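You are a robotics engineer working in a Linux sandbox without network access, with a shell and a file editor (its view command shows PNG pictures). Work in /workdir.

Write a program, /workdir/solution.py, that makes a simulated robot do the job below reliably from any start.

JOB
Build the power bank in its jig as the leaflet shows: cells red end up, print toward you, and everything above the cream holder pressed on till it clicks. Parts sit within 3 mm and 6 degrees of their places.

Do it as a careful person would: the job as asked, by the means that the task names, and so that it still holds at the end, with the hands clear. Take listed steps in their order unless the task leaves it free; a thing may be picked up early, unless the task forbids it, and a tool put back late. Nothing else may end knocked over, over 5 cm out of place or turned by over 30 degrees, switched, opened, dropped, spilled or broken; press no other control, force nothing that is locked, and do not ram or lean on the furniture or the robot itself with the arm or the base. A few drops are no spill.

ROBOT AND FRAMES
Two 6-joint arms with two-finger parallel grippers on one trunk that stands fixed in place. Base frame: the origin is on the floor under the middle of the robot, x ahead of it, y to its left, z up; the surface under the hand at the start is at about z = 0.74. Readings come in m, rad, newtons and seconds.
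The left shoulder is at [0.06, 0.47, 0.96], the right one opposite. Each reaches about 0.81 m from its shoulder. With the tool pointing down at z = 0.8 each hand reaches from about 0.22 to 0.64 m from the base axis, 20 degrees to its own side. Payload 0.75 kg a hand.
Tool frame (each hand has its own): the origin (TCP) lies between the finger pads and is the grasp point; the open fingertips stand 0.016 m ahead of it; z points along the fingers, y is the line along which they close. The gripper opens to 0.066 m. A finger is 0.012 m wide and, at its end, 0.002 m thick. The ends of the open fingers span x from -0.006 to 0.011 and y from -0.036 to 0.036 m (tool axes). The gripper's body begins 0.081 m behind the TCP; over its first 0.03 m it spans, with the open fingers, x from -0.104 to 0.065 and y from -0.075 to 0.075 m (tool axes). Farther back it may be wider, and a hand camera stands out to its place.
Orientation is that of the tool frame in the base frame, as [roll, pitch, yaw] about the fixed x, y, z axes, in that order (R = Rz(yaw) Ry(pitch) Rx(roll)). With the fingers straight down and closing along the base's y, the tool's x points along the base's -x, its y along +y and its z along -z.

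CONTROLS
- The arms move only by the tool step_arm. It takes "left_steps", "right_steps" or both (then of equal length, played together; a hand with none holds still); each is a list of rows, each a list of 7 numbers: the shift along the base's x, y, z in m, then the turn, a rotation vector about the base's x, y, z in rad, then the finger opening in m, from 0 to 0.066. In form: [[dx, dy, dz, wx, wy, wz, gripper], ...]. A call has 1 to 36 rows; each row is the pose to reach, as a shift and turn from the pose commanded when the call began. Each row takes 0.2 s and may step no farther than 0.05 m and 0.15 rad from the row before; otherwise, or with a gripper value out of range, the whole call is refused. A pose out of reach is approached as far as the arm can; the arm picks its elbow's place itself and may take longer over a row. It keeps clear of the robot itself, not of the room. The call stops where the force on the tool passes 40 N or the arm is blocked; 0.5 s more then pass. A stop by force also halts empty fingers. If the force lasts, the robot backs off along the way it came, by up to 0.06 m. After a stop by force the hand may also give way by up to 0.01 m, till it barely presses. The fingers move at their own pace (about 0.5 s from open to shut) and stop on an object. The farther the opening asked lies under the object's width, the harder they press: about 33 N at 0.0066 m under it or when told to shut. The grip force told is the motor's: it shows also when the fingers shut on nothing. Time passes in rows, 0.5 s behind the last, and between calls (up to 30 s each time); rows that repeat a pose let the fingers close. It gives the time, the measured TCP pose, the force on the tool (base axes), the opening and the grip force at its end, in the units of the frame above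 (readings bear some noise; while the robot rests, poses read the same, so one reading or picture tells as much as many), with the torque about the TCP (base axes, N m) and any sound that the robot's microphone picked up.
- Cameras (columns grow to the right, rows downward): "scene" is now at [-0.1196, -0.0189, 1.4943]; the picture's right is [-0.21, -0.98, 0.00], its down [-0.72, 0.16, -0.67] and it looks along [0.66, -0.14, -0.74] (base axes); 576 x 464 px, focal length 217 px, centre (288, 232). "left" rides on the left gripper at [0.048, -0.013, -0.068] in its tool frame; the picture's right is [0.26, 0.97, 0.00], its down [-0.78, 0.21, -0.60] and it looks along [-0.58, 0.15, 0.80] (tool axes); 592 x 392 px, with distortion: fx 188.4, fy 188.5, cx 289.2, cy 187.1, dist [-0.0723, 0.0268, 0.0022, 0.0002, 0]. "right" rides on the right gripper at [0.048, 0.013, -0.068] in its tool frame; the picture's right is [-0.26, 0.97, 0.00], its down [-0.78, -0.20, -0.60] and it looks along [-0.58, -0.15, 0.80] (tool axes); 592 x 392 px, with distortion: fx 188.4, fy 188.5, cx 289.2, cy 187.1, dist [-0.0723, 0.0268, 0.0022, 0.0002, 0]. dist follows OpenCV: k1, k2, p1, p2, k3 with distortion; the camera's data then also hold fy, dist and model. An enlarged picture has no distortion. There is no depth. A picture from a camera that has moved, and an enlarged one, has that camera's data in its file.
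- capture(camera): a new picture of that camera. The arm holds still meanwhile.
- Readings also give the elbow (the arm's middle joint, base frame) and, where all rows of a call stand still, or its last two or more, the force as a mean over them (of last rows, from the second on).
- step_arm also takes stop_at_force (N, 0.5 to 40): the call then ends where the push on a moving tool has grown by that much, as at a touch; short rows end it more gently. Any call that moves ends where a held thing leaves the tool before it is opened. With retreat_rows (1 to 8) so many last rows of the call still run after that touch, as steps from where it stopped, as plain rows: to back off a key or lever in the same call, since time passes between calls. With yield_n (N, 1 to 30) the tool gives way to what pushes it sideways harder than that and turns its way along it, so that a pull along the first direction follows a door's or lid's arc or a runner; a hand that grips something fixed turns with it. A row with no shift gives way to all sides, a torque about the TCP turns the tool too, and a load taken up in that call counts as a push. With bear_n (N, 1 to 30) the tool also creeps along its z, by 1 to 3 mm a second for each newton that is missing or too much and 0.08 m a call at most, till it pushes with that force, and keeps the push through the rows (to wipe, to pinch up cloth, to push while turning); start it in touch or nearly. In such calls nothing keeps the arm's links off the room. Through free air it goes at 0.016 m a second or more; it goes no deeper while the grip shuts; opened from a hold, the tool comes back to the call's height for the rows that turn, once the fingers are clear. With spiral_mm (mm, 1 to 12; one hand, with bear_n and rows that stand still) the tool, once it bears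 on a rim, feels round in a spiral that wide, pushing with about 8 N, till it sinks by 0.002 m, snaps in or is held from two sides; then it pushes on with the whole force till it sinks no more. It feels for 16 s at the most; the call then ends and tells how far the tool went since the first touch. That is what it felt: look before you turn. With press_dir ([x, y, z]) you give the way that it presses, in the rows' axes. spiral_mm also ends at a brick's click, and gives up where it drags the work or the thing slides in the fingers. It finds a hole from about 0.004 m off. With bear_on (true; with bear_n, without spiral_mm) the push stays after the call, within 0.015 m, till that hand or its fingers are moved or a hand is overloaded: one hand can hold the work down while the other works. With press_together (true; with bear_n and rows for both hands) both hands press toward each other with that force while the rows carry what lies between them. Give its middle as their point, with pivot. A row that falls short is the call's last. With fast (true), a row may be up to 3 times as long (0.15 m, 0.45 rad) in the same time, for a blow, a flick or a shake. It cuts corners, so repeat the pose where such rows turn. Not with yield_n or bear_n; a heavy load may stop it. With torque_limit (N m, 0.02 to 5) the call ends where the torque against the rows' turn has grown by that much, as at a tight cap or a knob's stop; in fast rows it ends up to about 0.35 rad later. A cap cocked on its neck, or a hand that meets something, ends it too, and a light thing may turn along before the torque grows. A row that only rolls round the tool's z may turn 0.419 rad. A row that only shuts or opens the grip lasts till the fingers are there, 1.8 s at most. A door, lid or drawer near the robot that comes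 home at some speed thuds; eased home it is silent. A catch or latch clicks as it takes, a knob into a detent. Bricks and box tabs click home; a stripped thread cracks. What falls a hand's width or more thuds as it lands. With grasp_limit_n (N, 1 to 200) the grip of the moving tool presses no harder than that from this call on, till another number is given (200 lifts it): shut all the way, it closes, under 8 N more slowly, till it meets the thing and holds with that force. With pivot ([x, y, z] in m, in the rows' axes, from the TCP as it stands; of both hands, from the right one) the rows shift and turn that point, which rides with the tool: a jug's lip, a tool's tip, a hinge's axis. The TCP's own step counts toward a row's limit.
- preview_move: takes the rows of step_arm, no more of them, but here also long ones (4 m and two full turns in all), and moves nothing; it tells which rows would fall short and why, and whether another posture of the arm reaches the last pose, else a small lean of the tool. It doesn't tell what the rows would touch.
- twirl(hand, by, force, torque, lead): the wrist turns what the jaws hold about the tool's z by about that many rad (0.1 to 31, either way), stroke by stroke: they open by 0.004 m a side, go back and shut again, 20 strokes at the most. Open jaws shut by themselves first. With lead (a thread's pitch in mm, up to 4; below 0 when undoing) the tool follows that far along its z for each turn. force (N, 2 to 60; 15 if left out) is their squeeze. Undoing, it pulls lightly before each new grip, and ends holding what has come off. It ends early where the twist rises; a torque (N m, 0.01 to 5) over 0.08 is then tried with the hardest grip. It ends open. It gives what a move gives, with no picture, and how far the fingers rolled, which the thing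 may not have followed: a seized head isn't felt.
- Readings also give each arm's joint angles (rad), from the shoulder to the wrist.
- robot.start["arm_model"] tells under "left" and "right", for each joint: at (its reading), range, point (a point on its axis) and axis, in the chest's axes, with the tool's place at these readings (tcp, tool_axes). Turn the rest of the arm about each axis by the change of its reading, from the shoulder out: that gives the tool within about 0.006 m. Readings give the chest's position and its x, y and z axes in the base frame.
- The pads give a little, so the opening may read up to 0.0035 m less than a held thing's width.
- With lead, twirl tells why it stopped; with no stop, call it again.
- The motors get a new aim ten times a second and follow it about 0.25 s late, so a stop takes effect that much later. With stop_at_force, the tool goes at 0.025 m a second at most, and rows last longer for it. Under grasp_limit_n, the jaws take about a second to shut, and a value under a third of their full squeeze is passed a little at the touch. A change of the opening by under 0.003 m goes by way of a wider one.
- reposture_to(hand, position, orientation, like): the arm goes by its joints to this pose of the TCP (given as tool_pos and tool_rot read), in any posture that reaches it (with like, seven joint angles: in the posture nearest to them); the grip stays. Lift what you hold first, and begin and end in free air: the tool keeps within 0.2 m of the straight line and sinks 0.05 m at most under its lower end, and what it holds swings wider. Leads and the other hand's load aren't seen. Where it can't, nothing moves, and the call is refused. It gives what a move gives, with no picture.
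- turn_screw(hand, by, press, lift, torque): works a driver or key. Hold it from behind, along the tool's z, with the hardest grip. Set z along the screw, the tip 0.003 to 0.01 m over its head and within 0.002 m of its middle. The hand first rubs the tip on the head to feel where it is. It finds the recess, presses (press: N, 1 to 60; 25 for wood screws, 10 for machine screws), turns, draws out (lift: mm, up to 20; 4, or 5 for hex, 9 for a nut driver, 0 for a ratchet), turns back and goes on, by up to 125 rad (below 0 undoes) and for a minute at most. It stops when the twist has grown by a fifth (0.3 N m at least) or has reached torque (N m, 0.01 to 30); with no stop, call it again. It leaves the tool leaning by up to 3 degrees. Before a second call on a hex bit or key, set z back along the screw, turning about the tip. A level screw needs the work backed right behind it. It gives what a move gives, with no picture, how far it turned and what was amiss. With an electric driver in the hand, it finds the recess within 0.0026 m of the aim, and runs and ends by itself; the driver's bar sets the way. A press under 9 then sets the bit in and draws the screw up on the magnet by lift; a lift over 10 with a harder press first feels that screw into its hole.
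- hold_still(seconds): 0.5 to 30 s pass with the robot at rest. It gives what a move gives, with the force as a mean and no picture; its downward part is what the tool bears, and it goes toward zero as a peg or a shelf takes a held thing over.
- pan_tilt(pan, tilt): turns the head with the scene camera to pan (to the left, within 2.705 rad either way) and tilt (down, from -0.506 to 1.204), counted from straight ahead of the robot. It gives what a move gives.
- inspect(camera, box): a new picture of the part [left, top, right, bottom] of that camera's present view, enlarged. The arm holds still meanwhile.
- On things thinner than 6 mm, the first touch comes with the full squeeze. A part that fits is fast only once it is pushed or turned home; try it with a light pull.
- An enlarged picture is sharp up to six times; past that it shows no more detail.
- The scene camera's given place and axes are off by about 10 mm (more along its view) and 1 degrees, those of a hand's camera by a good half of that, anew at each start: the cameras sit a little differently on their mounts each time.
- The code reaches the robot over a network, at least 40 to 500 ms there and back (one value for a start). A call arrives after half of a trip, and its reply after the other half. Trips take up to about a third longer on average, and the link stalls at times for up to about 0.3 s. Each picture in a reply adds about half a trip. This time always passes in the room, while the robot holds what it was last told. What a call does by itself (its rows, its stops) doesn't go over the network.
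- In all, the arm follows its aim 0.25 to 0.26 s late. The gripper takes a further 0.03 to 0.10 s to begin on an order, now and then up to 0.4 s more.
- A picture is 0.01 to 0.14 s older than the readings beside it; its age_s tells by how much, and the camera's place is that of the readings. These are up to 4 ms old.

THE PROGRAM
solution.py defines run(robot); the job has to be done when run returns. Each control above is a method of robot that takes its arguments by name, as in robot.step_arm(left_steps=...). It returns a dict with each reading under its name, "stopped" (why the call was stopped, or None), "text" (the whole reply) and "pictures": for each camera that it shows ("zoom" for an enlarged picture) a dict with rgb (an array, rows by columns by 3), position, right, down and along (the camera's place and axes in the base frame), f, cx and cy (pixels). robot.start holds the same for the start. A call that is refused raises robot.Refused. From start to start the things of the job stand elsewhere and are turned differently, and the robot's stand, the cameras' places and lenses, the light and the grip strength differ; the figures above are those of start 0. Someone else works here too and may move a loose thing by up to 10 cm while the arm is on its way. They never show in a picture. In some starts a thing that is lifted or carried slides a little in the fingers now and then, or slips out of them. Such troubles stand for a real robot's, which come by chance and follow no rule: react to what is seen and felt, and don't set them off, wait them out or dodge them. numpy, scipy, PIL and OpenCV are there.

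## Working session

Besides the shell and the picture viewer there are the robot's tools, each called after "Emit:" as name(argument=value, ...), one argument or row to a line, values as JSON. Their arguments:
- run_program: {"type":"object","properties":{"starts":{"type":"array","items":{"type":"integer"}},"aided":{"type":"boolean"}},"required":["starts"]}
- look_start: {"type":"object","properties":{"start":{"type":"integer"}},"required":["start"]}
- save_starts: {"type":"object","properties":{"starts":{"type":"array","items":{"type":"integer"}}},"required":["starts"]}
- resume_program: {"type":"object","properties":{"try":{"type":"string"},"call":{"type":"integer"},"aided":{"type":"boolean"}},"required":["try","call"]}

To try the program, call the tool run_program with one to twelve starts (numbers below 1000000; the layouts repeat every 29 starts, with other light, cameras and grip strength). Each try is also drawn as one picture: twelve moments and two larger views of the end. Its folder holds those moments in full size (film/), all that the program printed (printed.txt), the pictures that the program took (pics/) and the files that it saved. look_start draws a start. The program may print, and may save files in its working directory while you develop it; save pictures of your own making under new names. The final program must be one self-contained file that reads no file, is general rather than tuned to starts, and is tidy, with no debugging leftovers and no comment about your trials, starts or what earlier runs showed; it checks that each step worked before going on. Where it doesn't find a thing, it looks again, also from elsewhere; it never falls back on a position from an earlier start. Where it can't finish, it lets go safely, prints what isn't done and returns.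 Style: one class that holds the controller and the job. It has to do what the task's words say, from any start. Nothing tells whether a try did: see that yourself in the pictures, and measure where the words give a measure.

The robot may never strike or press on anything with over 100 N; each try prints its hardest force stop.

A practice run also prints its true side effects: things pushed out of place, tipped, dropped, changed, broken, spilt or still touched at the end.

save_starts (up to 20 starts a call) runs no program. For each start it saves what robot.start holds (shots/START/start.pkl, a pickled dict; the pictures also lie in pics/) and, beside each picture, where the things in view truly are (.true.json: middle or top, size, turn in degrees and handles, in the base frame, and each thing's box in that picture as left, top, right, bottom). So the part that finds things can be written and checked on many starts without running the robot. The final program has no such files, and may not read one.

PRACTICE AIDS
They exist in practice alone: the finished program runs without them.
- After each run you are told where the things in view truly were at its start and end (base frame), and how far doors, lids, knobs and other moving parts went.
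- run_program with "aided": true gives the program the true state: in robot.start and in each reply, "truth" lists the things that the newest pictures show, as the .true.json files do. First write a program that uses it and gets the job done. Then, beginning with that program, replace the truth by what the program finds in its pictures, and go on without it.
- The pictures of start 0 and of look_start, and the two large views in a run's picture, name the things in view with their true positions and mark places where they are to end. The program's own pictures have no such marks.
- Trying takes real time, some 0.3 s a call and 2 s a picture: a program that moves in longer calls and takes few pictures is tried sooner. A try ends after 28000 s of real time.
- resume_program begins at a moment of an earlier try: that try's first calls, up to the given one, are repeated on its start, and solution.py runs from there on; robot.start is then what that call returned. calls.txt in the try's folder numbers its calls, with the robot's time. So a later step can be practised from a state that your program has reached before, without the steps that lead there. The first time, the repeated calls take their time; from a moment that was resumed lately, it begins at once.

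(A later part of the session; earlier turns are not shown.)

```bash
cd /workdir/src; cat i_survey.py j_job.py
```

```text
    # ------------------------------------------------------------ finding the parts

    def balance(self, pic):
        """Learns a camera's colour cast from the mat in a picture."""
        points = np.insert(np.mgrid[-0.39:0.39:0.01, -0.2:0.1:0.01].reshape(2, -1).T, 2, 0, axis=1)
        pixels = project(pic, points)[0]
        seen = in_view(pic, pixels)
        seen[seen] = ~hidden(points[seen], pic.pose[:3, 3], np.vstack([pic.blockers, placed((FIXTURES, EYE)).planes]))
        if seen.any():
            self.mat_colours[pic.name] = np.vstack([self.mat_colours.get(pic.name, np.zeros((0, 3))), lookup(pic.smooth, pixels[seen])])

    def explain(self, pic, but=None):
        """Tells a picture what is known to be in it, but for one thing."""
        known = self.lying(but) + [(BASE, EYE)]
        pic.gain = np.float32(MAT_COLOUR / np.median(self.mat_colours.get(pic.name, [MAT_COLOUR]), axis=0))
        pic.blockers = placed(*pic.hands, *known, (FIXTURES, EYE), (PLATFORM, self.room)).planes
        pic.stack, pic.cover = placed((self.stack(), EYE)), about(spread(1.5 * MM, 0.003), EYE, -0.1 * Y)
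        pic.expected[:] = 0
        expect(pic, MAT, EYE)
        pic.expected |= np.uint16(2) * (cv2.erode(pic.expected, np.ones((13, 13))) == 0)
        for body, m in known + [(FIXTURES, EYE)]:
            expect(pic, body, m)
        for body, m in pic.hands + [(WALLS, EYE), (PLATFORM, self.room)]:
            expect(pic, body, m, True)
        return pic

    def overview(self):
        """Pictures of the whole table from the scene camera."""
        for arm in self.arms:
            self.park(arm)
        return [self.look(None, box_corners((self.midline + x, -0.13, 0.01), (0.2, 0.27, 0.02))) for x in (-0.34, 0, 0.34)]

    def peer(self, points, facing=Z, but=None, sights=None):
        """A near picture of some points, if may be from the side that they face, by a hand that stays high over the table."""
        middle, options, sights = points.mean(0), [], points if sights is None else sights
        hiders, solids = placed(*self.lying(but), (BASE, EYE), (PLATFORM, self.room)).planes, self.obstacles()
        nearest = max(0.19, 1.1 * np.ptp(points, axis=0).max())
        for arm in self.arms:
            joints = np.vstack([self.vantages(arm, middle, nearest + more, (0, 65 * DEG), 700) for more in (0, 0.04, 0.09, 0.16)])
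            tools = self.tool(arm, joints)
            eyes = (tools @ arm.eye)[:, :3, 3]
            costs = 12 * np.linalg.norm(eyes - middle, axis=1) - 5 * unit(eyes - middle) @ facing + 0.2 * np.abs(joints - arm.joints).sum(1)
            costs += 6 * np.mean([hidden(eyes, sight, hiders) for sight in sights[::len(sights) // 16 + 1]], 0)
            best = cheapest(np.where(carry(tools, SKIN[::4, :3])[..., 2].min(1) > 0.105, costs, np.inf), 60)
            best = best[self.arm_gaps(arm, joints[best], solids) > 0.015] if len(best) else best
            options += [(costs[i], arm, joints[i]) for i in best]
        if not options:
            raise Snag("no camera gets near enough")
        _, arm, joints = min(options, key=lambda option: option[0])
        self.park(self.other(arm))
        self.travel(arm, joints)
        return self.look(arm, points)

    def loose(self, part=None):
        return [thing for thing in self.things if not thing.seated and part in (None, thing.part)]

    def missing(self):
        return [part for part in PARTS if sum(thing.part is part for thing in self.things) < len(part.seats)]

    def forget(self, thing):
        self.things = [each for each in self.things if each is not thing]
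        self.last_seen[thing.part.name] = thing.pose[:3, 3]

    def recognise(self, pics, more=()):
        """Looks in some pictures for the missing parts, with more pictures to bear them out.

        It adds those that it is sure of to the things, and tells the doubtful ones, the likeliest first."""
        grids, doubts, views = [], [], [self.explain(pic) for pic in (*pics, *more)]
        for pic in pics:
            pixels = np.moveaxis(np.mgrid[1:pic.size[1] - 1:2, 1:pic.size[0] - 1:2][::-1], 0, -1).astype(float)
            spots = ray_to_level(pic, pixels, 0.01)
            near = ((spots[..., :2] > AREA[0]) & (spots[..., :2] < AREA[1])).all(-1)
            grids.append(Record(pic=pic, pixels=pixels, spots=spots, near=near, like=likeness(pic.smooth[1:-1:2, 1:-1:2] * pic.gain)))
        for colour in ("slate", "cream", "teal", "red", "green", "black", "orange", "white"):
            kinds, tried = [part for part in PARTS if part.colour == colour], []
            size = min(part.size.max() for part in kinds)
            least = np.inf if len(kinds) > 1 else 1.25
            while len(tried) < 3 + 4 * (least == np.inf) and any(part.colour == colour for part in self.missing()):
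                strength, first, pixel, spot = max((blob(grid, colour, size, tried) for grid in grids), key=lambda seed: seed[0])
                if strength < 0.07:
                    break
                seeing = [first] + [pic for pic in views if pic is not first and in_view(pic, project(pic, spot)[0], -20)][:2]
                found = max((identify(part, seeing, pixel) for part in kinds), key=lambda each: each.score)
                print("    ", first.name, colour, "%.2f" % strength, (spot * 1e3).round(), "%.2f" % found.score, found.part.name if found.score else "")  #D
                if found.score < least:
                    tried.append(spot)
                    doubts.append(found)
                    continue
                self.things.append(found)
                for pic in views:
                    expect(pic, found.part.shape, found.pose)
                    pic.blockers = np.vstack([pic.blockers, placed((found.part.shape, found.pose)).planes])
        return sorted((doubt for doubt in doubts if doubt.score > 0.5), key=lambda doubt: -doubt.score)

    def scrutinise(self, guess, scene):
        """What a guess turns out to be from near by, and the picture that shows it."""
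        part, middle = guess.part, carry(guess.pose, guess.part.middle)
        frame, facing = box_corners(middle, part.size.max() / 2 + np.array([0.02, 0.02, 0])), unit(Z - 0.5 * unit(middle * [1, 1, 0] + 0.6 * Y))
        pic = self.peer(frame, facing, guess, carry(guess.pose, part.skin.points))
        views = [self.explain(each, guess) for each in [pic] + scene if in_view(each, project(each, middle)[0], 10)][:2]
        options = [identify(kind, views, project(views[0], middle)[0]) for kind in PARTS if kind.colour == part.colour and views]
        options = [each for each in options if each.score > 0 and not self.doubles(each, guess)]
        return max([judge(part, guess.pose, views, spread(3 * MM, 0.06))] + options, key=lambda each: each.score), pic

    def doubles(self, guess, but):
        """Whether a guess is just another known thing of its kind."""
        part = guess.part
        return any(np.linalg.norm(carry(thing.pose, part.middle) - carry(guess.pose, part.middle)) < 0.7 * part.size.min()
                   for thing in self.things if thing.part is part and thing is not but)

    def clear_up(self, doubts, scene):
        """Takes a near look at doubtful things while parts of their colour are missing."""
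        for guess in doubts:
            if any(part.colour == guess.part.colour for part in self.missing()) and self.is_vacant(guess):
                found = self.scrutinise(guess, scene)[0]
                print("   doubt", guess.part.name, "%.2f" % guess.score, (guess.pose[:3, 3] * 1e3).round(), found.part.name, "%.2f" % found.score)  #D
                if found.score > (1.1 if found.part.colour == "white" else 0.85) and self.is_vacant(found):
                    self.things.append(found)

    def is_vacant(self, guess):
        """Whether no known thing lies where a guess has its middle."""
        return distances(carry(guess.pose, guess.part.middle), placed(*self.lying())) > 0.3 * min(guess.part.size.min(), 0.02)

    def check_things(self, pics):
        """Forgets the loose things that the pictures no longer show where they were."""
        for thing in self.loose():
            middle = carry(thing.pose, thing.part.middle)
            views = [self.explain(pic, thing) for pic in pics if in_view(pic, project(pic, middle)[0], 10)][:1]
            check = judge(thing.part, thing.pose, views, spread(MM, 0.02))
            if check.seen > 0.4 and check.score < 0.6 and not self.on_stack(thing):
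                print("   gone", thing.part.name, "%.2f" % check.score)  #D
                self.forget(thing)

    def search_for(self, part, scene):
        """Goes over the table with the hands' cameras till a part is found, first where it was lost or may be hidden."""
        spots = np.insert(np.mgrid[-0.52:0.53:0.02, -0.44:0.15:0.02].reshape(2, -1).T, 2, 0.005, axis=1)
        solids = placed(*self.lying(), (BASE, EYE), (FIXTURES, EYE))
        spots = spots[distances(spots, solids) > 2 * MM]
        wanted = 1.0 + 20 * hidden(spots, scene[0].pose[:3, 3], self.explain(scene[0]).blockers)
        wanted *= 1 + 3 * (np.linalg.norm(spots - self.last_seen.get(part.name, Z), axis=1) < 0.13)
        near = np.abs(spots[:, None] - spots).max(2) < 0.105
        for _ in range(30):
            if self.loose(part) or not wanted.any():
                break
            best = ((near @ wanted) * (wanted > 0)).argmax()
            group = near[best] & (wanted >= wanted[near[best]].max())
            try:
                pic = self.peer(np.vstack([spots[group] + side * 0.02 for side in (-X - Y, X + Y)]), sights=spots[group])
                self.clear_up([guess for guess in self.recognise([pic], scene) if guess.part.colour == part.colour], scene)
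                wanted[in_view(pic, project(pic, spots)[0], 10) & ~hidden(spots, pic.pose[:3, 3], pic.blockers) & near[best]] = 0
            except Snag:
                wanted[group] = 0
            wanted[best] = 0
            wanted[group] //= 4

    def survey(self, part):
        """Brings the knowledge of the loose things up to date, and searches hard for a part that is needed now."""
        for looks_left in (2, 1, 0):
            scene = self.overview()
            self.check_things(scene)
            if not looks_left or not self.missing() or len(self.things) >= self.most_found and self.loose(part):
                break
            self.clear_up(self.recognise(scene), scene)
        self.search_for(part, scene)
        self.most_found = len(self.things)
        return scene

    def examine(self, thing, scene):
        """Makes sure from near by how a thing lies."""
        part, middle = thing.part, carry(thing.pose, thing.part.middle)
        found, pic = self.scrutinise(thing, scene)
        print("   examined", part.name, "%.2f" % found.score, (offset(thing.pose, found.pose) * 1e3).round(1), "tilt %.0f" % (np.arccos(found.pose[2, 2]) / DEG))  #D
        if found.score < (0.55 if self.on_stack(thing) else 0.75) or found.part is not part:
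            self.forget(thing)
            raise Snag("the %s is not where it was" % part.name)
        alike = [found.pose] if part.twin is None else [found.pose, found.pose @ part.twin]
        thing.pose, thing.votes = min(alike, key=lambda m: apart(part, m, thing.pose)), 0
        told = self.face(thing, pic)
        if part is SHELL:
            outward = unit(middle - self.arms[int(middle[0] < self.midline)].base[:3, 3])
            for m in sorted((thing.pose, thing.pose @ HALF_TURN), key=lambda m: -m[:3, 1] @ outward):
                with suppress(Snag):
                    told = told or self.face(thing, self.explain(self.peer(carry(m, box_corners((0, -0.038, 0.05), (0.04, 0, 0.025))), -m[:3, 1], thing), thing))

    def face(self, thing, pic):
        """Lets a picture vote between a thing's pose and its twin of the same outline; tells whether it had a say."""
        part = thing.part
        vote = 0 if part.twin is None else np.sign(marked(part, thing.pose, pic) - marked(part, thing.pose @ part.twin, pic))
        if part.twin is not None: print("   vote", part.name, vote, thing.votes, pic.n)  #D
        thing.votes = min(thing.votes + vote, 2)
        if vote < 0 and thing.votes <= 0:
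            self.put(thing, thing.pose @ part.twin)
            thing.votes = 1
        return vote != 0
    # ------------------------------------------------------------ the job

    def secure(self, arm, thing, seat):
        """Makes sure that a thing lies in its seat, and presses it home."""
        part, height = thing.part, self.inspect_seat(arm, thing, seat)
        for boldness in BOLDNESS:
            for point in part.presses:
                if not self.clicked(thing) and (height > PROUD or part.clicks and not self.popped):
                    self.press(arm, thing, point, boldness)
                    height = self.inspect_seat(arm, thing, seat)
        if not self.clicked(thing) and (height > PROUD + 0.5 * MM or part.clicks and not self.popped and self.mishaps < 3):
            raise Snag("the %s does not go home" % part.name)
        thing.pose, thing.seated = self.seat_near(thing, seat), True
        self.built.append(thing)

    def exposed(self):
        """The parts that have to click and can be got at, the latest first."""
        covered = any(thing.part is LID for thing in self.built)
        return [thing for thing in self.built[::-1] if thing.part.clicks and (thing.part in (LID, BUTTON, PLUG) or not covered)]

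    def mend(self, rounds):
        """Presses on the seated parts, in rounds of some boldness, till those that came loose have clicked again."""
        self.due = sum(thing.part.clicks for thing in self.built)
        for boldness in rounds:
            for thing in self.exposed():
                for point in thing.part.presses:
                    if self.owed and (thing.part is not BUTTON or boldness > 1 and not self.to_do()):
                        with suppress(Snag):
                            self.press(self.nearer, thing, point, boldness)

    def audit(self):
        """While a click is missing, looks whether one of the latest parts has been knocked off its seat."""
        for thing in self.exposed()[:2]:
            if self.owed:
                seat = thing.pose
                self.park(self.other(self.nearer))
                self.watch(self.nearer, carry(seat, thing.part.middle))
                thing.seated, self.built = False, [each for each in self.built if each is not thing]
                self.inspect_seat(self.nearer, thing, seat)
                thing.pose, thing.seated = seat, True
                self.built = sorted(self.built + [thing], key=lambda each: PARTS.index(each.part))

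    def choose(self, part, seat):
        """The loose part that is best to take next, looked at from near by; first any that went astray on the stack."""
        scene = self.survey(part)
        things = [thing for thing in self.loose(part) if self.on_stack(thing)] or self.loose(part)
        if not things:
            raise Snag("no %s is to be seen" % part.name)
        if len(things) > 1:
            chart = self.chart(things[0], seat)
            things.sort(key=lambda thing: self.best_pick(thing, chart.values).cost + self.random.uniform(0, 3 * self.mishaps))
        if not self.clicked(things[0]):
            self.examine(things[0], scene)
        return things[0]

    def mount(self, part, seat):
        """Finds a part, brings it to its seat and makes it fast there."""
        self.popped, self.due = self.owed, self.due + part.clicks
        thing = self.choose(part, seat)
        if self.clicked(thing) and apart(part, thing.pose, seat) < np.pi / 2 or self.lies_in(thing, seat) and self.mishaps % 2 != part.clicks:
            arm = self.nearer
            self.park(self.other(arm))
            self.watch(arm, carry(seat, part.middle))
        else:
            arm, goal = self.fetch(thing, seat)
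            self.insert(arm, goal)
        try:
            self.secure(arm, thing, seat)
        except Snag:
            if part is BUTTON and not self.clicked(thing) and thing.pose[2, 3] - seat[2, 3] > 4.2 * MM:
                thing.pose = thing.pose @ part.twin
            raise

    def free_hands(self):
        """Sets down what a hand still holds, and takes both hands out of the way."""
        for arm in sorted(self.arms, key=lambda arm: arm.held is not None):
            for _ in range(3):
                try:
                    self.rise(arm, 0.02)
                    if arm.held:
                        self.rest(arm)
                    self.park(arm)
                    break
                except Snag as snag:
                    print("Snag: %s." % snag)

    def to_do(self):
        """The empty seats and their parts in the leaflet's order; of the cells, those far from the nearer arm come first."""
        cells = sorted(CELL.seats, key=lambda seat: -np.linalg.norm(seat[:3, 3] - self.nearer.home[:3, 3]))
        return [(part, seat) for part in PARTS for seat in (cells if part is CELL else part.seats)
                if not any(np.allclose(thing.pose[:3, 3], seat[:3, 3]) for thing in self.built)]

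    def try_step(self):
        """Makes fast what came loose, then mounts the next part; tells whether that went without a snag."""
        try:
            self.mend(BOLDNESS[:1] if self.mishaps else BOLDNESS)
            self.audit()
            self.mount(*self.to_do()[0])
            return True
        except Snag as snag:
            print("Snag: %s." % snag)
            self.free_hands()
            return False
        finally:
            for arm in self.arms:
                arm.base = arm.home

    def assemble(self):
        """Mounts part after part, till all are in or there have been too many snags."""
        snags = 0
        while self.to_do() and self.mishaps < TRIES and snags < MOST_SNAGS:
            if self.try_step():
                self.mishaps = 0
                for arm in self.arms:
                    arm.declined = arm.declined[:0]
            else:
                self.mishaps, snags = self.mishaps + 1, snags + 1
        self.mend((1, 1.15, 1, 1.5, 1))

    def build(self):
        """Does the whole job, leaves the hands clear and prints how it stands."""
        try:
            self.prepare()
            self.assemble()
        except (Snag, self.robot.Refused) as snag:
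            print("Giving up: %s." % snag)
        self.free_hands()
        if self.to_do():
            print("Not done: no %s in place." % ", ".join(part.name for part, _ in self.to_do()))
        if self.owed:
            print("Not done: %d of the parts in place did not click." % self.owed)
        if not self.to_do() and not self.owed:
            print("The power bank is built.")
```

```bash
cd /workdir/dev; cat ideal.py; cat vw.py; cat x11.py; cat go.sh; cat seg.sh
```

```text
"""ideal.py [-v] starts... : the planner on surveyed layouts with a perfect robot"""
from sv import *
import _sol, time, traceback, os, builtins
VERB='-v' in sys.argv
if not VERB: _sol.print=lambda *a,**k:None
def layout(s):
    runs=[r for r in ('029_start%d'%s,'028_start%d'%s) if os.path.exists('/workdir/runs/'+r)]
    job=job_from(runs[0]+'/final.pkl'); S=to_station(runs[0])
    if s==3: job.things=[t for t in job.things if np.linalg.norm(t.pose[:2,3]-[.312,-.087])>.02]+[mk(PLUG,257,112,-8,20)]
    if s==11: job.things.append(mk(PLUG,205,-115,0,40))
    for t in job.things:
        if t.part is CELL and t.pose[2,2]<-.9: t.pose=pose(at=np.r_[t.pose[:2,3],0])
    for o in truths(runs[0]):
        part=KIND[NAMES[o['name']]]; c=carry(S,np.array(o['centre']))
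        if not any(t.part is part and np.linalg.norm(carry(t.pose,part.middle)-c)<.02 for t in job.things):
            R=turn(Z*(o['yaw']+90)*DEG)@turn(X*o['tilt']*DEG); job.things.append(Record(part=part,pose=pose(R,c-R@part.middle),mishaps=0,seated=False,faced=True))
    for t in job.things:
        t.faced=True
        if t.part is SHELL and t.pose[2,2]>.999: t.pose=shifted(t.pose,Z*((ground(carry(t.pose,t.part.points))-carry(t.pose,t.part.points)[:,2]).max()))
    return job
def mk(part,x,y,z,yaw): return Record(part=part,pose=pose(turn(Z*yaw*DEG),np.array([x,y,z])*MM),mishaps=0,seated=False,faced=True)
_sol.locate=lambda body,start,pic,cover,tries=0: Record(pose=start,seems=start,match=1.0,seen=99,cover=cover)
class Bot:
    n=0
    class Refused(Exception): pass
class Ideal(PowerBankBuilder):
    def lead(self,arm,joints,ways): return np.zeros(6)
    def trace(self,*a): pass
    def moved(self,arm,j):
        self.robot.n+=1; arm.joints=arm.aim=np.array(j)
        if arm.held:
            arm.held.pose=self.tool(arm)@inverse(arm.grasp)
        return {'stopped':None,arm.name+'_force':0}
    def play(self,arm,aims,width=None):
        if width is not None: arm.width=width; arm.opening=max(width,self.pending if width==0 else 0)
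        return self.moved(arm,aims[-1])
    def swing(self,arm,joints,splits=2): self.moved(arm,joints)
    def look(self,arm,points=None):
        self.robot.n+=1; return Record(hands=[],pose=EYE,blockers=None)
    def face(self,*a): pass
    def survey(self,part):
        for a in self.arms: self.park(a)
        self.robot.n+=3; return []
    def examine(self,thing,scene): self.robot.n+=4
    def grasp(self,arm,thing,pick,*a):
        self.pending=pick.width; self.acts.append(('T' if self.other(arm).held else 'P')+arm.name[0]+('' if thing.part is self.now else '('+thing.part.name+')')+('%.0f'%pick.cost if pick.cost>12 else '')+('~%.0f'%(np.linalg.norm(offset(pick.aim,pick.grasp)[3:])/DEG) if not np.allclose(pick.aim,pick.grasp) else ''))
        try: return super().grasp(arm,thing,pick,*a)
        finally: self.pending=0
    def set_down(self,arm,goal,*a):
        self.acts.append('R'+('' if arm.held.part is self.now else '('+arm.held.part.name+')')); return super().set_down(arm,goal,*a)
    def insert(self,arm,goal):
        seat=goal
        c=self.seat_costs(arm,arm.held.part,seat,arm.grasp[None],np.array([arm.grip_width]),self.obstacles())[1].min()
        self.acts.append('I%.0f'%c); thing=arm.held; super().insert(arm,goal); thing.pose=pose(thing.pose[:3,:3].round(),goal[:3,3]) if thing.part.turns is not ROUND else pose(at=goal[:3,3])
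    def shove(self,thing,stroke):
        self.acts.append('SHOVE%s%.0f%s'%(stroke.arm.name[0],stroke.cost,(offset(thing.pose,stroke.end)[[0,1,5]]*[1e3,1e3,57]).round())); super().shove(thing,stroke)
        p=carry(thing.pose,thing.part.points); thing.pose=shifted(thing.pose,Z*(ground(p)-p[:,2]).max())
    def press(self,*a):
        self.fast=self.due; super().press(*a)
    def register(self,arm,thing,seat): return self.look(arm)
    def measure(self,*a): return 1
    def inspect_seat(self,*a): self.robot.n+=1; return 0
def evaluate(s,only=None):
    job=layout(s); job.__class__=Ideal; job.robot=Bot(); job.__dict__.pop('owed',0); job.due=job.fast=job.mishaps=0; job.fumbles=[]; job.popped=0; job.built=[]; job.press_tilt=55*DEG; job.nearer=job.arms[int(job.midline>0)]; [setattr(a,'declined',np.zeros((0,6))) for a in job.arms]; job.last_seen={}; job.faults=[]; job.pending=0; out=[]; t0=time.time()
    for part,seat in job.to_do():
        job.acts=[]; job.now=part; job.due=job.fast=0
        if only and part.name not in only: ok=False
        else:
            if VERB: print('==',part.name)
            n=len(out); 
            for _ in range(5):
                try: job.due=job.fast=0; job.mount(part,seat); ok=True; break
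                except Snag as e:
                    ok=False
                    if 'shoved' not in str(e): job.acts.append('!!%s!!'%e); break
            out.append(part.name[:2]+':'+''.join(a+',' for a in job.acts)[:-1])
        if not ok:
            t=next((a.held for a in job.arms if a.held),None) or min(job.loose(part),key=lambda t:-t.pose[0,3])
            for a in job.arms: a.held=None; job.moved(a,PARKED); a.base=a.home
            t.pose=seat; t.seated=True
    print(s,'calls',job.robot.n,'cpu %.0f'%(time.time()-t0),' '.join(out),flush=True)
if __name__=='__main__':
    only=[a for a in sys.argv[1:] if a in KIND]
    for s in [int(a) for a in sys.argv[1:] if a.isdigit()] or range(19): evaluate(s,only)
from sol import *
import pickle
from tile import tile
np.set_printoptions(linewidth=220,suppress=True,precision=2)
KIND={p.name:p for p in PARTS}
def load(run):
    L,V=pickle.load(open('/workdir/runs/%s/log.pkl'%run,'rb')); return L,{v['n']:dict(v,run=run) for v in V}
def view(v):
    rgb=cv2.imread('/workdir/runs/%s/v%04d.png'%(v['run'],v['n']))[...,::-1]; m=v['pose']
    p=picture(dict(rgb=rgb,f=v['f'],cx=v['centre'][0],cy=v['centre'][1],right=m[:3,0],down=m[:3,1],along=m[:3,2],position=m[:3,3])); p.blockers=v['blockers']; return p
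def draw(pic,*bodies,gamma=1.0,scale=1):
    im=(255*(pic.rgb[...,::-1]/255.)**gamma).astype(np.uint8); im=cv2.resize(im,None,fx=scale,fy=scale,interpolation=cv2.INTER_CUBIC)
    cols=[(0,255,255),(255,0,255),(0,255,0),(255,255,0),(0,128,255)]
    for k,(b,m) in enumerate(bodies):
        o=outline(b,m,pic)
        for p,n in zip(o.pixels,o.normals):
            t=np.array([n[1],-n[0]])*1.5; p=(p+.5)*scale-.5
            cv2.line(im,tuple(((p-t)*16).astype(int)),tuple(((p+t)*16).astype(int)),cols[k%5],1,cv2.LINE_AA,4)
    return im
def job_from(path):
    job=PowerBankBuilder.__new__(PowerBankBuilder); job.__dict__.update(pickle.load(open('/workdir/runs/'+path,'rb')))
    for t in job.things: t.part=KIND[t.part]
    return job
def full_view(run,V,n):
    """a stored picture as look() gave it, and the job at that time"""
    job=job_from('%s/state_%04d.pkl'%(run,n)); p=view(V[n]); arm=next((a for a in job.arms if a.name==V[n]['arm']),None)
    p.hands=[b for a in job.arms for b in job.arm_solids(a)[:1 if a is arm else 3]]; p.name=V[n]['arm'] or 'scene'; p.n=n
    return p,job
class Full(Dev):
    report = []
    def try_step(self):
        part, seat = self.to_do()[0]; n = self.robot.n
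        if n > LIMIT: raise Snag('call limit')
        print('==', part.name, (seat[:3, 3] * 1e3).round(), 'call', n, 'real %.0f' % (time.time() - self.robot.t0), 'owed', self.owed, 'try', self.mishaps)
        ok = super().try_step()
        self.report.append('%s%s:%d' % (part.name[:2], '' if ok else '!', self.robot.n - n))
        return ok
def exp(job):
    try: job.build()
    finally: tell(' '.join(job.report), 'owed', job.owed, 'left', len(job.to_do()))
    job.look(None, box_corners((0, 0, .05), (.08, .05, .06)))
def run(robot): develop(robot, exp, Full)
#!/bin/bash
# go.sh exp.py 'python lines'
cd /workdir/src; echo "$2" > /tmp/params.py; python3 build.py ../dev/rec.py ../dev/hand0.py ../dev/$1 /tmp/params.py; cd ..; python3 -c "import solution"; date
seg () 
{ 
    awk -v a="call $2 " -v b="call $3 " 'index($0,a){f=1} index($0,b){f=0} f' ../runs/$1/log.txt | grep -v vote | cut -c1-${4:-140}
}
```

```bash
cd /workdir; ls runs | tail -14; ls runs/039_start22 | head -40; grep -n "peck\|sunk\|lowest" runs/039_start27/printed.txt | tail -50 | cut -c1-150
```

```text
038_start45
038_start46
039_start19
039_start20
039_start21
039_start22
039_start23
039_start24
039_start25
039_start26
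039_start27
039_start28
039_start61
039_start67
calls.txt
film
film.png
log.pkl
log.txt
pics
printed.txt
solution.py
state_0003.pkl
state_0004.pkl
state_0006.pkl
state_0008.pkl
state_0010.pkl
state_0012.pkl
state_0014.pkl
state_0016.pkl
state_0018.pkl
state_0020.pkl
state_0022.pkl
state_0024.pkl
state_0027.pkl
state_0029.pkl
state_0031.pkl
state_0033.pkl
state_0035.pkl
state_0037.pkl
state_0039.pkl
state_0041.pkl
state_0043.pkl
state_0045.pkl
state_0047.pkl
state_0048.pkl
state_0049.pkl
state_0051.pkl
state_0053.pkl
state_0055.pkl
state_0057.pkl
state_0059.pkl
state_0061.pkl
state_0063.pkl
```

```bash
cd /workdir; awk '/^== lid/{f=1} f' runs/039_start27/log.txt | grep "==\|peck\|sunk\|lowest\|Snag\|seated" | head -64 | cut -c1-132; cat dev/rec.py | head -70
```

```text
== lid [ 0.  0. 87.] call 776 real 1554 owed 0 try 0
   lowest 0.0 [3.9 4.2 4.6 5.  5.4 5.7 6.1 6.5 6.9]
   peck 843 [0. 0.] 1.5 [-1.6  1.1 10.1] [1.  2.7 3.1] [-3.  2.  1.] [10.4, -13.5, -3.5]
   peck 853 [0. 0.] 0.9 [-1.3  0.1  9.2] [1.2 0.8 5.4] [-1. -2.  1.] [9.3, -12.2, -3.7]
   peck 858 [ 0.  -0.2] 0.3 [-1.9 -0.3 10.4] [ 0.5 -0.8  5.3] [-4.  2.  1.] [7.6, -9.2, -4.3]
   peck 863 [0.2 0. ] 1.0 [-1.3 -0.6 10.9] [2.  0.1 3.1] [-1.  1.  2.] [1.7, -2.9, 4.5]
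   peck 872 [0. 0.] 1.5 [-2.1 -0.7  7.2] [ 1.9 -0.5  2.9] [-6.  2. -0.] [0.9, -1.7, 4.7]
   peck 881 [0.  0.8] 0.9 [-1.8  0.1 10.2] [1.7 0.4 3. ] [-5. -1.  2.] [0.9, -2.1, 4.1]
   peck 888 [0. 1.] 1.0 [-1.2  1.3 10.8] [1.2 2.8 7.3] [ 4. -7. -1.] [1.2, -1.7, 4.4]
   peck 894 [0. 1.] 1.1 [-1.3  1.4 11. ] [0.8 2.2 6.9] [-1. -8.  3.] [1.4, -1.4, 4.5]
   peck 897 [-0.2 -1.5] 0.9 [-2.6 -1.6  8.6] [ 1.4 -1.9  8.2] [ 5. -3. -2.] [1.0, -2.1, 4.4]
   peck 903 [0.  0.8] 0.4 [-2.   0.7  9.8] [1.8 1.9 4. ] [ 0. -1.  2.] [-0.8, 0.6, 5.5]
   peck 907 [0.2 0.2] 0.7 [-1.8  0.1 10.3] [1.8 1.9 3.8] [-4. -2.  6.] [1.5, -2.7, 3.7]
   peck 912 [0.2 0. ] 0.7 [-1.4  0.1 11.4] [1.4 1.5 3.7] [-1. -1.  1.] [2.0, -2.9, 3.6]
Snag: the lid does not enter its seat.
Snag: there is no place to set down the lid.
Snag: there is no place to set down the lid.
Snag: there is no place to set down the lid.
== lid [ 0.  0. 87.] call 918 real 1764 owed 1 try 1
   lowest 0.0 [ 8.3  8.6  9.   9.4  9.8 10.1 10.5 10.9 11.3]
   peck 968 [0. 0.] 2.3 [-2.3  1.6  7.7] [1.8 1.8 3.1] [-0.  0. -1.] [10.5, -12.9, -2.8]
   peck 976 [0. 0.] 1.0 [-2.3 -0.2  7.9] [ 1.  -0.3  3.5] [-5.  0. -1.] [8.3, -7.6, -3.1]
   peck 980 [0.  0.2] 0.9 [-2.2 -0.1  8.6] [1.9 0.4 3.4] [-8.  0.  3.] [10.6, -11.2, -4.0]
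   peck 988 [0.  0.5] 1.2 [-1.7 -0.2 12. ] [0.2 1.9 0.6] [-8.  7.  3.] [10.8, -12.9, -5.2]
   sunk [0.7 2.1 1.5] [ 1. -2.  3.] [7.1, -7.2, -2.2]
   seated 0.75 [ 0.4 -0.1  1.2 -0.2  0.8  6.2]
   seated 0.73 [-0.5 -0.7  0.8 -1.4  8.8  2.6]
== button [42.  0. 85.] call 1011 real 1895 owed 0 try 0
   lowest 0.005 [-2.4 -1.9 -2.  -1.8 -1.6 -1.5 -1.4 -1.1 -0.4]
   peck 1048 [0. 0.] 0.9 [-1.5  0.4 15.8] [ 0.8 -0.1  8.4] [-16. -14.   0.] [8.5, 3.5, -2.3]
   peck 1055 [ 0.  -0.5] 2.1 [-2.9  0.6 12.1] [ 1.8 -0.7  8. ] [-13.  -7.   1.] [8.6, 5.5, -1.0]
   peck 1061 [0.2 0.8] 2.1 [-1.  -0.9 13.6] [ 1.2 -0.4  7.7] [-18.  -6.   1.] [9.7, 6.1, -2.3]
   peck 1068 [0.  0.8] 0.9 [-1.9  1.4 14.5] [1.  0.6 6.6] [-14. -10.  -2.] [11.7, 6.7, -2.7]
   sunk [0.8 0.6 6.8] [ 4.  1. -2.] [11.1, 7.5, -4.9]
   peck 1072 [0.  0.5] 0.2 [-1.8  0.6 14.7] [1.4 0.1 6.6] [-14.  -9.   1.] [11.3, 5.5, -2.1]
   sunk [1.1 0.1 6.9] [ 2.  6. -1.] [12.1, 7.3, -4.7]
   peck 1076 [ 0.  -1.2] 0.3 [-1.7 -1.3 14.4] [ 0.9 -0.3  6.3] [-19.  -9.   2.] [12.0, 7.5, -3.2]
   sunk [ 0.5 -0.5  6.7] [ 1.  2. -1.] [12.2, 6.7, -3.4]
Snag: the button does not enter its seat.
== button [42.  0. 85.] call 1089 real 2026 owed 1 try 1
   lowest 0.005 [-2.3 -2.1 -2.  -1.8 -1.6 -1.6 -1.5 -0.9 -0.3]
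   peck 1132 [0. 0.] 0.8 [-2.1 -0.3 12.9] [ 1.3 -0.2  7.7] [-13. -12.   3.] [8.6, 5.4, -2.5]
   peck 1139 [0.  0.2] 1.5 [-2.3 -0.2 10.8] [ 1.1 -0.3  7.8] [-11. -10.   6.] [10.1, 6.9, -3.4]
   peck 1143 [0.  0.5] 0.4 [-1.8  0.3 13.3] [ 1.6 -0.7  7.8] [-11. -10.   2.] [8.9, 5.1, -1.2]
   peck 1153 [0.  0.8] 0.5 [-2.1  0.5 13.9] [ 1.  -0.4  6.7] [ -9. -16.  -0.] [12.0, 7.8, -4.8]
   sunk [1.3 0.1 8.3] [8. 1. 1.] [12.1, 8.5, -5.5]
   peck 1159 [0.2 0.8] 0.8 [-1.3  0.3 13.2] [1.3 0.2 6.9] [-11. -13.   6.] [10.2, 7.4, -4.2]
   peck 1163 [0. 1.] 0.7 [-2.2  1.3 13.1] [1.  0.3 6.8] [-11. -14.   2.] [11.7, 7.1, -4.6]
Snag: the button does not enter its seat.
== button [42.  0. 85.] call 1174 real 2146 owed 1 try 2
   lowest 0.005 [-1.7 -2.1 -2.5 -1.9 -1.5 -0.9 -0.3  0.3  1. ]
   peck 1200 [0. 0.] 0.9 [-1.9 -0.6 15.2] [ 2.5 -0.6 10. ] [-12.  -1.  -0.] [2.5, 2.8, 4.6]
   peck 1207 [0.  0.2] 1.7 [-1.1 -0.7 16.5] [1.5 0.4 5.2] [-20. -12.   5.] [-1.1, -2.1, 5.0]
   sunk [1.4 0.5 5.1] [-4.  5.  2.] [2.4, 0.2, 3.4]
   seated 0.86 [-0.2 -0.2  0.6  9.1 -6.7 -0. ]
   seated 0.70 [-0.2 -0.  -1.  11.8 -2.2 -0.1]
== plug [ 3.  0. 84.] call 1232 real 2218 owed 0 try 0
   lowest 0.0 [4.9 5.2 5.4 5.7 5.9 6.2 6.4 6.7 6.9]
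   seated 0.92 [ 0.1 -0.1  1.1 22.7 -7.9 31.5]
== plug [-37.   0.  84.] call 1311 real 2336 owed 0 try 0
   lowest 0.00075 [-0.2  0.1  0.3  0.6  0.8  1.1  1.3  1.6  1.8]
   seated 0.94 [ -0.9   0.5   1.1  -2.7 -33.4  13.7]
   seated 0.88 [-0.3 -0.1  0.1 28.6 -1.5  5.6]
== plug [-17.   0.  84.] call 1424 real 2494 owed 0 try 0
# ---- development recorder (never part of the final file)
import pickle, time, traceback, os, copy
np.set_printoptions(linewidth=220, suppress=True, precision=3)
import builtins
LOG = []
def print(*a, **k):
    with open('log.txt', 'a') as f: builtins.print(*a, **k, file=f)
def tell(*a):
    print(*a); builtins.print(*a)
KIND = {p.name: p for p in PARTS}
class Recorder:
    def __init__(s, robot):
        s.r = robot; s.start = robot.start; s.Refused = robot.Refused; s.log = []; s.n = 0; s.npic = 0; s.job = None; s.t0 = time.time(); s.views = []
    def __getattr__(s, name):
        def f(**kw):
            try: r = getattr(s.r, name)(**kw)
            except s.Refused as e:
                s.log.append(dict(call=name, kw=kw, n=s.n, refused=str(e))); print('REFUSED', name, str(e)[:40 if name == 'reposture_to' else 200]); raise
            s.n += 1
            e = {k: v for k, v in r.items() if k != 'pictures'}; e.update(call=name, kw=kw, n=s.n); s.log.append(e); s.last = r
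            for k in r:
                if 'sound' in k or 'heard' in k: print('  SOUND', s.n, k, r[k])
            if r.get('stopped'): print('  STOPPED', s.n, r['stopped'])
            return r
        return f
def save_view(job, pic, arm):
    n = job.robot.n
    cv2.imwrite('v%04d.png' % n, pic.rgb[..., ::-1])
    job.robot.views.append(dict(n=n, f=pic.f, centre=pic.centre, pose=pic.pose.copy(), blockers=pic.blockers, arm=arm.name if arm else None,
        tools={a.name: job.tool(a) for a in job.arms}, openings={a.name: a.opening for a in job.arms}))
    pic.n = n
def checkpoint(job, name=None):
    state = {k: v for k, v in job.__dict__.items() if k != 'robot'}
    for t in job.things: t.part = t.part.name
    pickle.dump(state, open('state_%04d.pkl' % job.robot.n, 'wb'))
    for t in job.things: t.part = KIND[t.part]
    if name != 'quiet': print('checkpoint', job.robot.n, name or '', 'real %.0f s' % (time.time() - job.robot.t0))
def restore(job, path):
    job.__dict__.update(pickle.load(open(path, 'rb'))); job.robot.n = int(path[-8:-4])
    for t in job.things: t.part = KIND[t.part]
    job.note(job.robot.start)
class Dev(PowerBankBuilder):
    def trace(self, tag, found, before, frame=None, at=None):
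        after = frame if found is None else found.pose
        step = offset(before, after)
        if at is not None:
            step[:3] = carry(after, at) - at
        if found is None:
            step[:3] = carry(after, PAD) - carry(before, PAD)
        elif frame is not None:
            step = (step.reshape(2, 3) @ frame[:3, :3]).ravel()
        print("   %d %s" % (self.robot.n, tag), "" if found is None else "%.2f/%d" % (found.match, found.seen), (step[:3] * 1e3).round(1), (step[3:] * 1e3).round(),
              "" if found is None else "sd %s %s" % ((np.sqrt(np.diag(found.cover))[:3] * 1e3).round(1), (np.sqrt(np.diag(found.cover))[3:] * 1e3).round()))
    def look(self, arm, points=None):
        pic = super().look(arm, points); save_view(self, pic, arm); checkpoint(self, 'quiet'); return pic
def develop(robot, f, cls=None):
    R = Recorder(robot); job = (cls or Dev)(R)
    try: f(job)
    except Exception as e: tell('EXC', repr(e)[:300], ' <- '.join('%s:%d' % (fr.name, fr.lineno) for fr in traceback.extract_tb(e.__traceback__)[::-1][:8]))
    finally: pickle.dump((R.log, R.views), open('log.pkl', 'wb')); tell('calls', R.n, 'pics', len(R.views), 'real %.0f s' % (time.time() - R.t0), 'cpu %.0f' % time.process_time())
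def tl(az, tilt, roll=0):
    """tool rotation: z tilted from straight down toward azimuth az (station frame); roll 0 = camera on the inner side"""
    return turn(Z * az * DEG) @ turn(Y * (180 - tilt) * DEG) @ turn(Z * roll * DEG)
def at_pad(rot, p): return pose(rot, np.array(p) * MM - rot @ PAD)
def goto(job, arm, T):
    S = job.postures(arm, T); S = S[leeway(S) > 0.02]
    if not len(S): raise Snag('no ik %s' % T[:3, 3])
    job.swing(arm, S[np.abs(S - arm.joints).sum(1).argmin()])
def miss(job, arm, T): return ((carry(job.tool(arm), PAD) - carry(T, PAD)) * 1e3).round(2), (offset(T, job.tool(arm))[3:] * 1e3).round(0)
```

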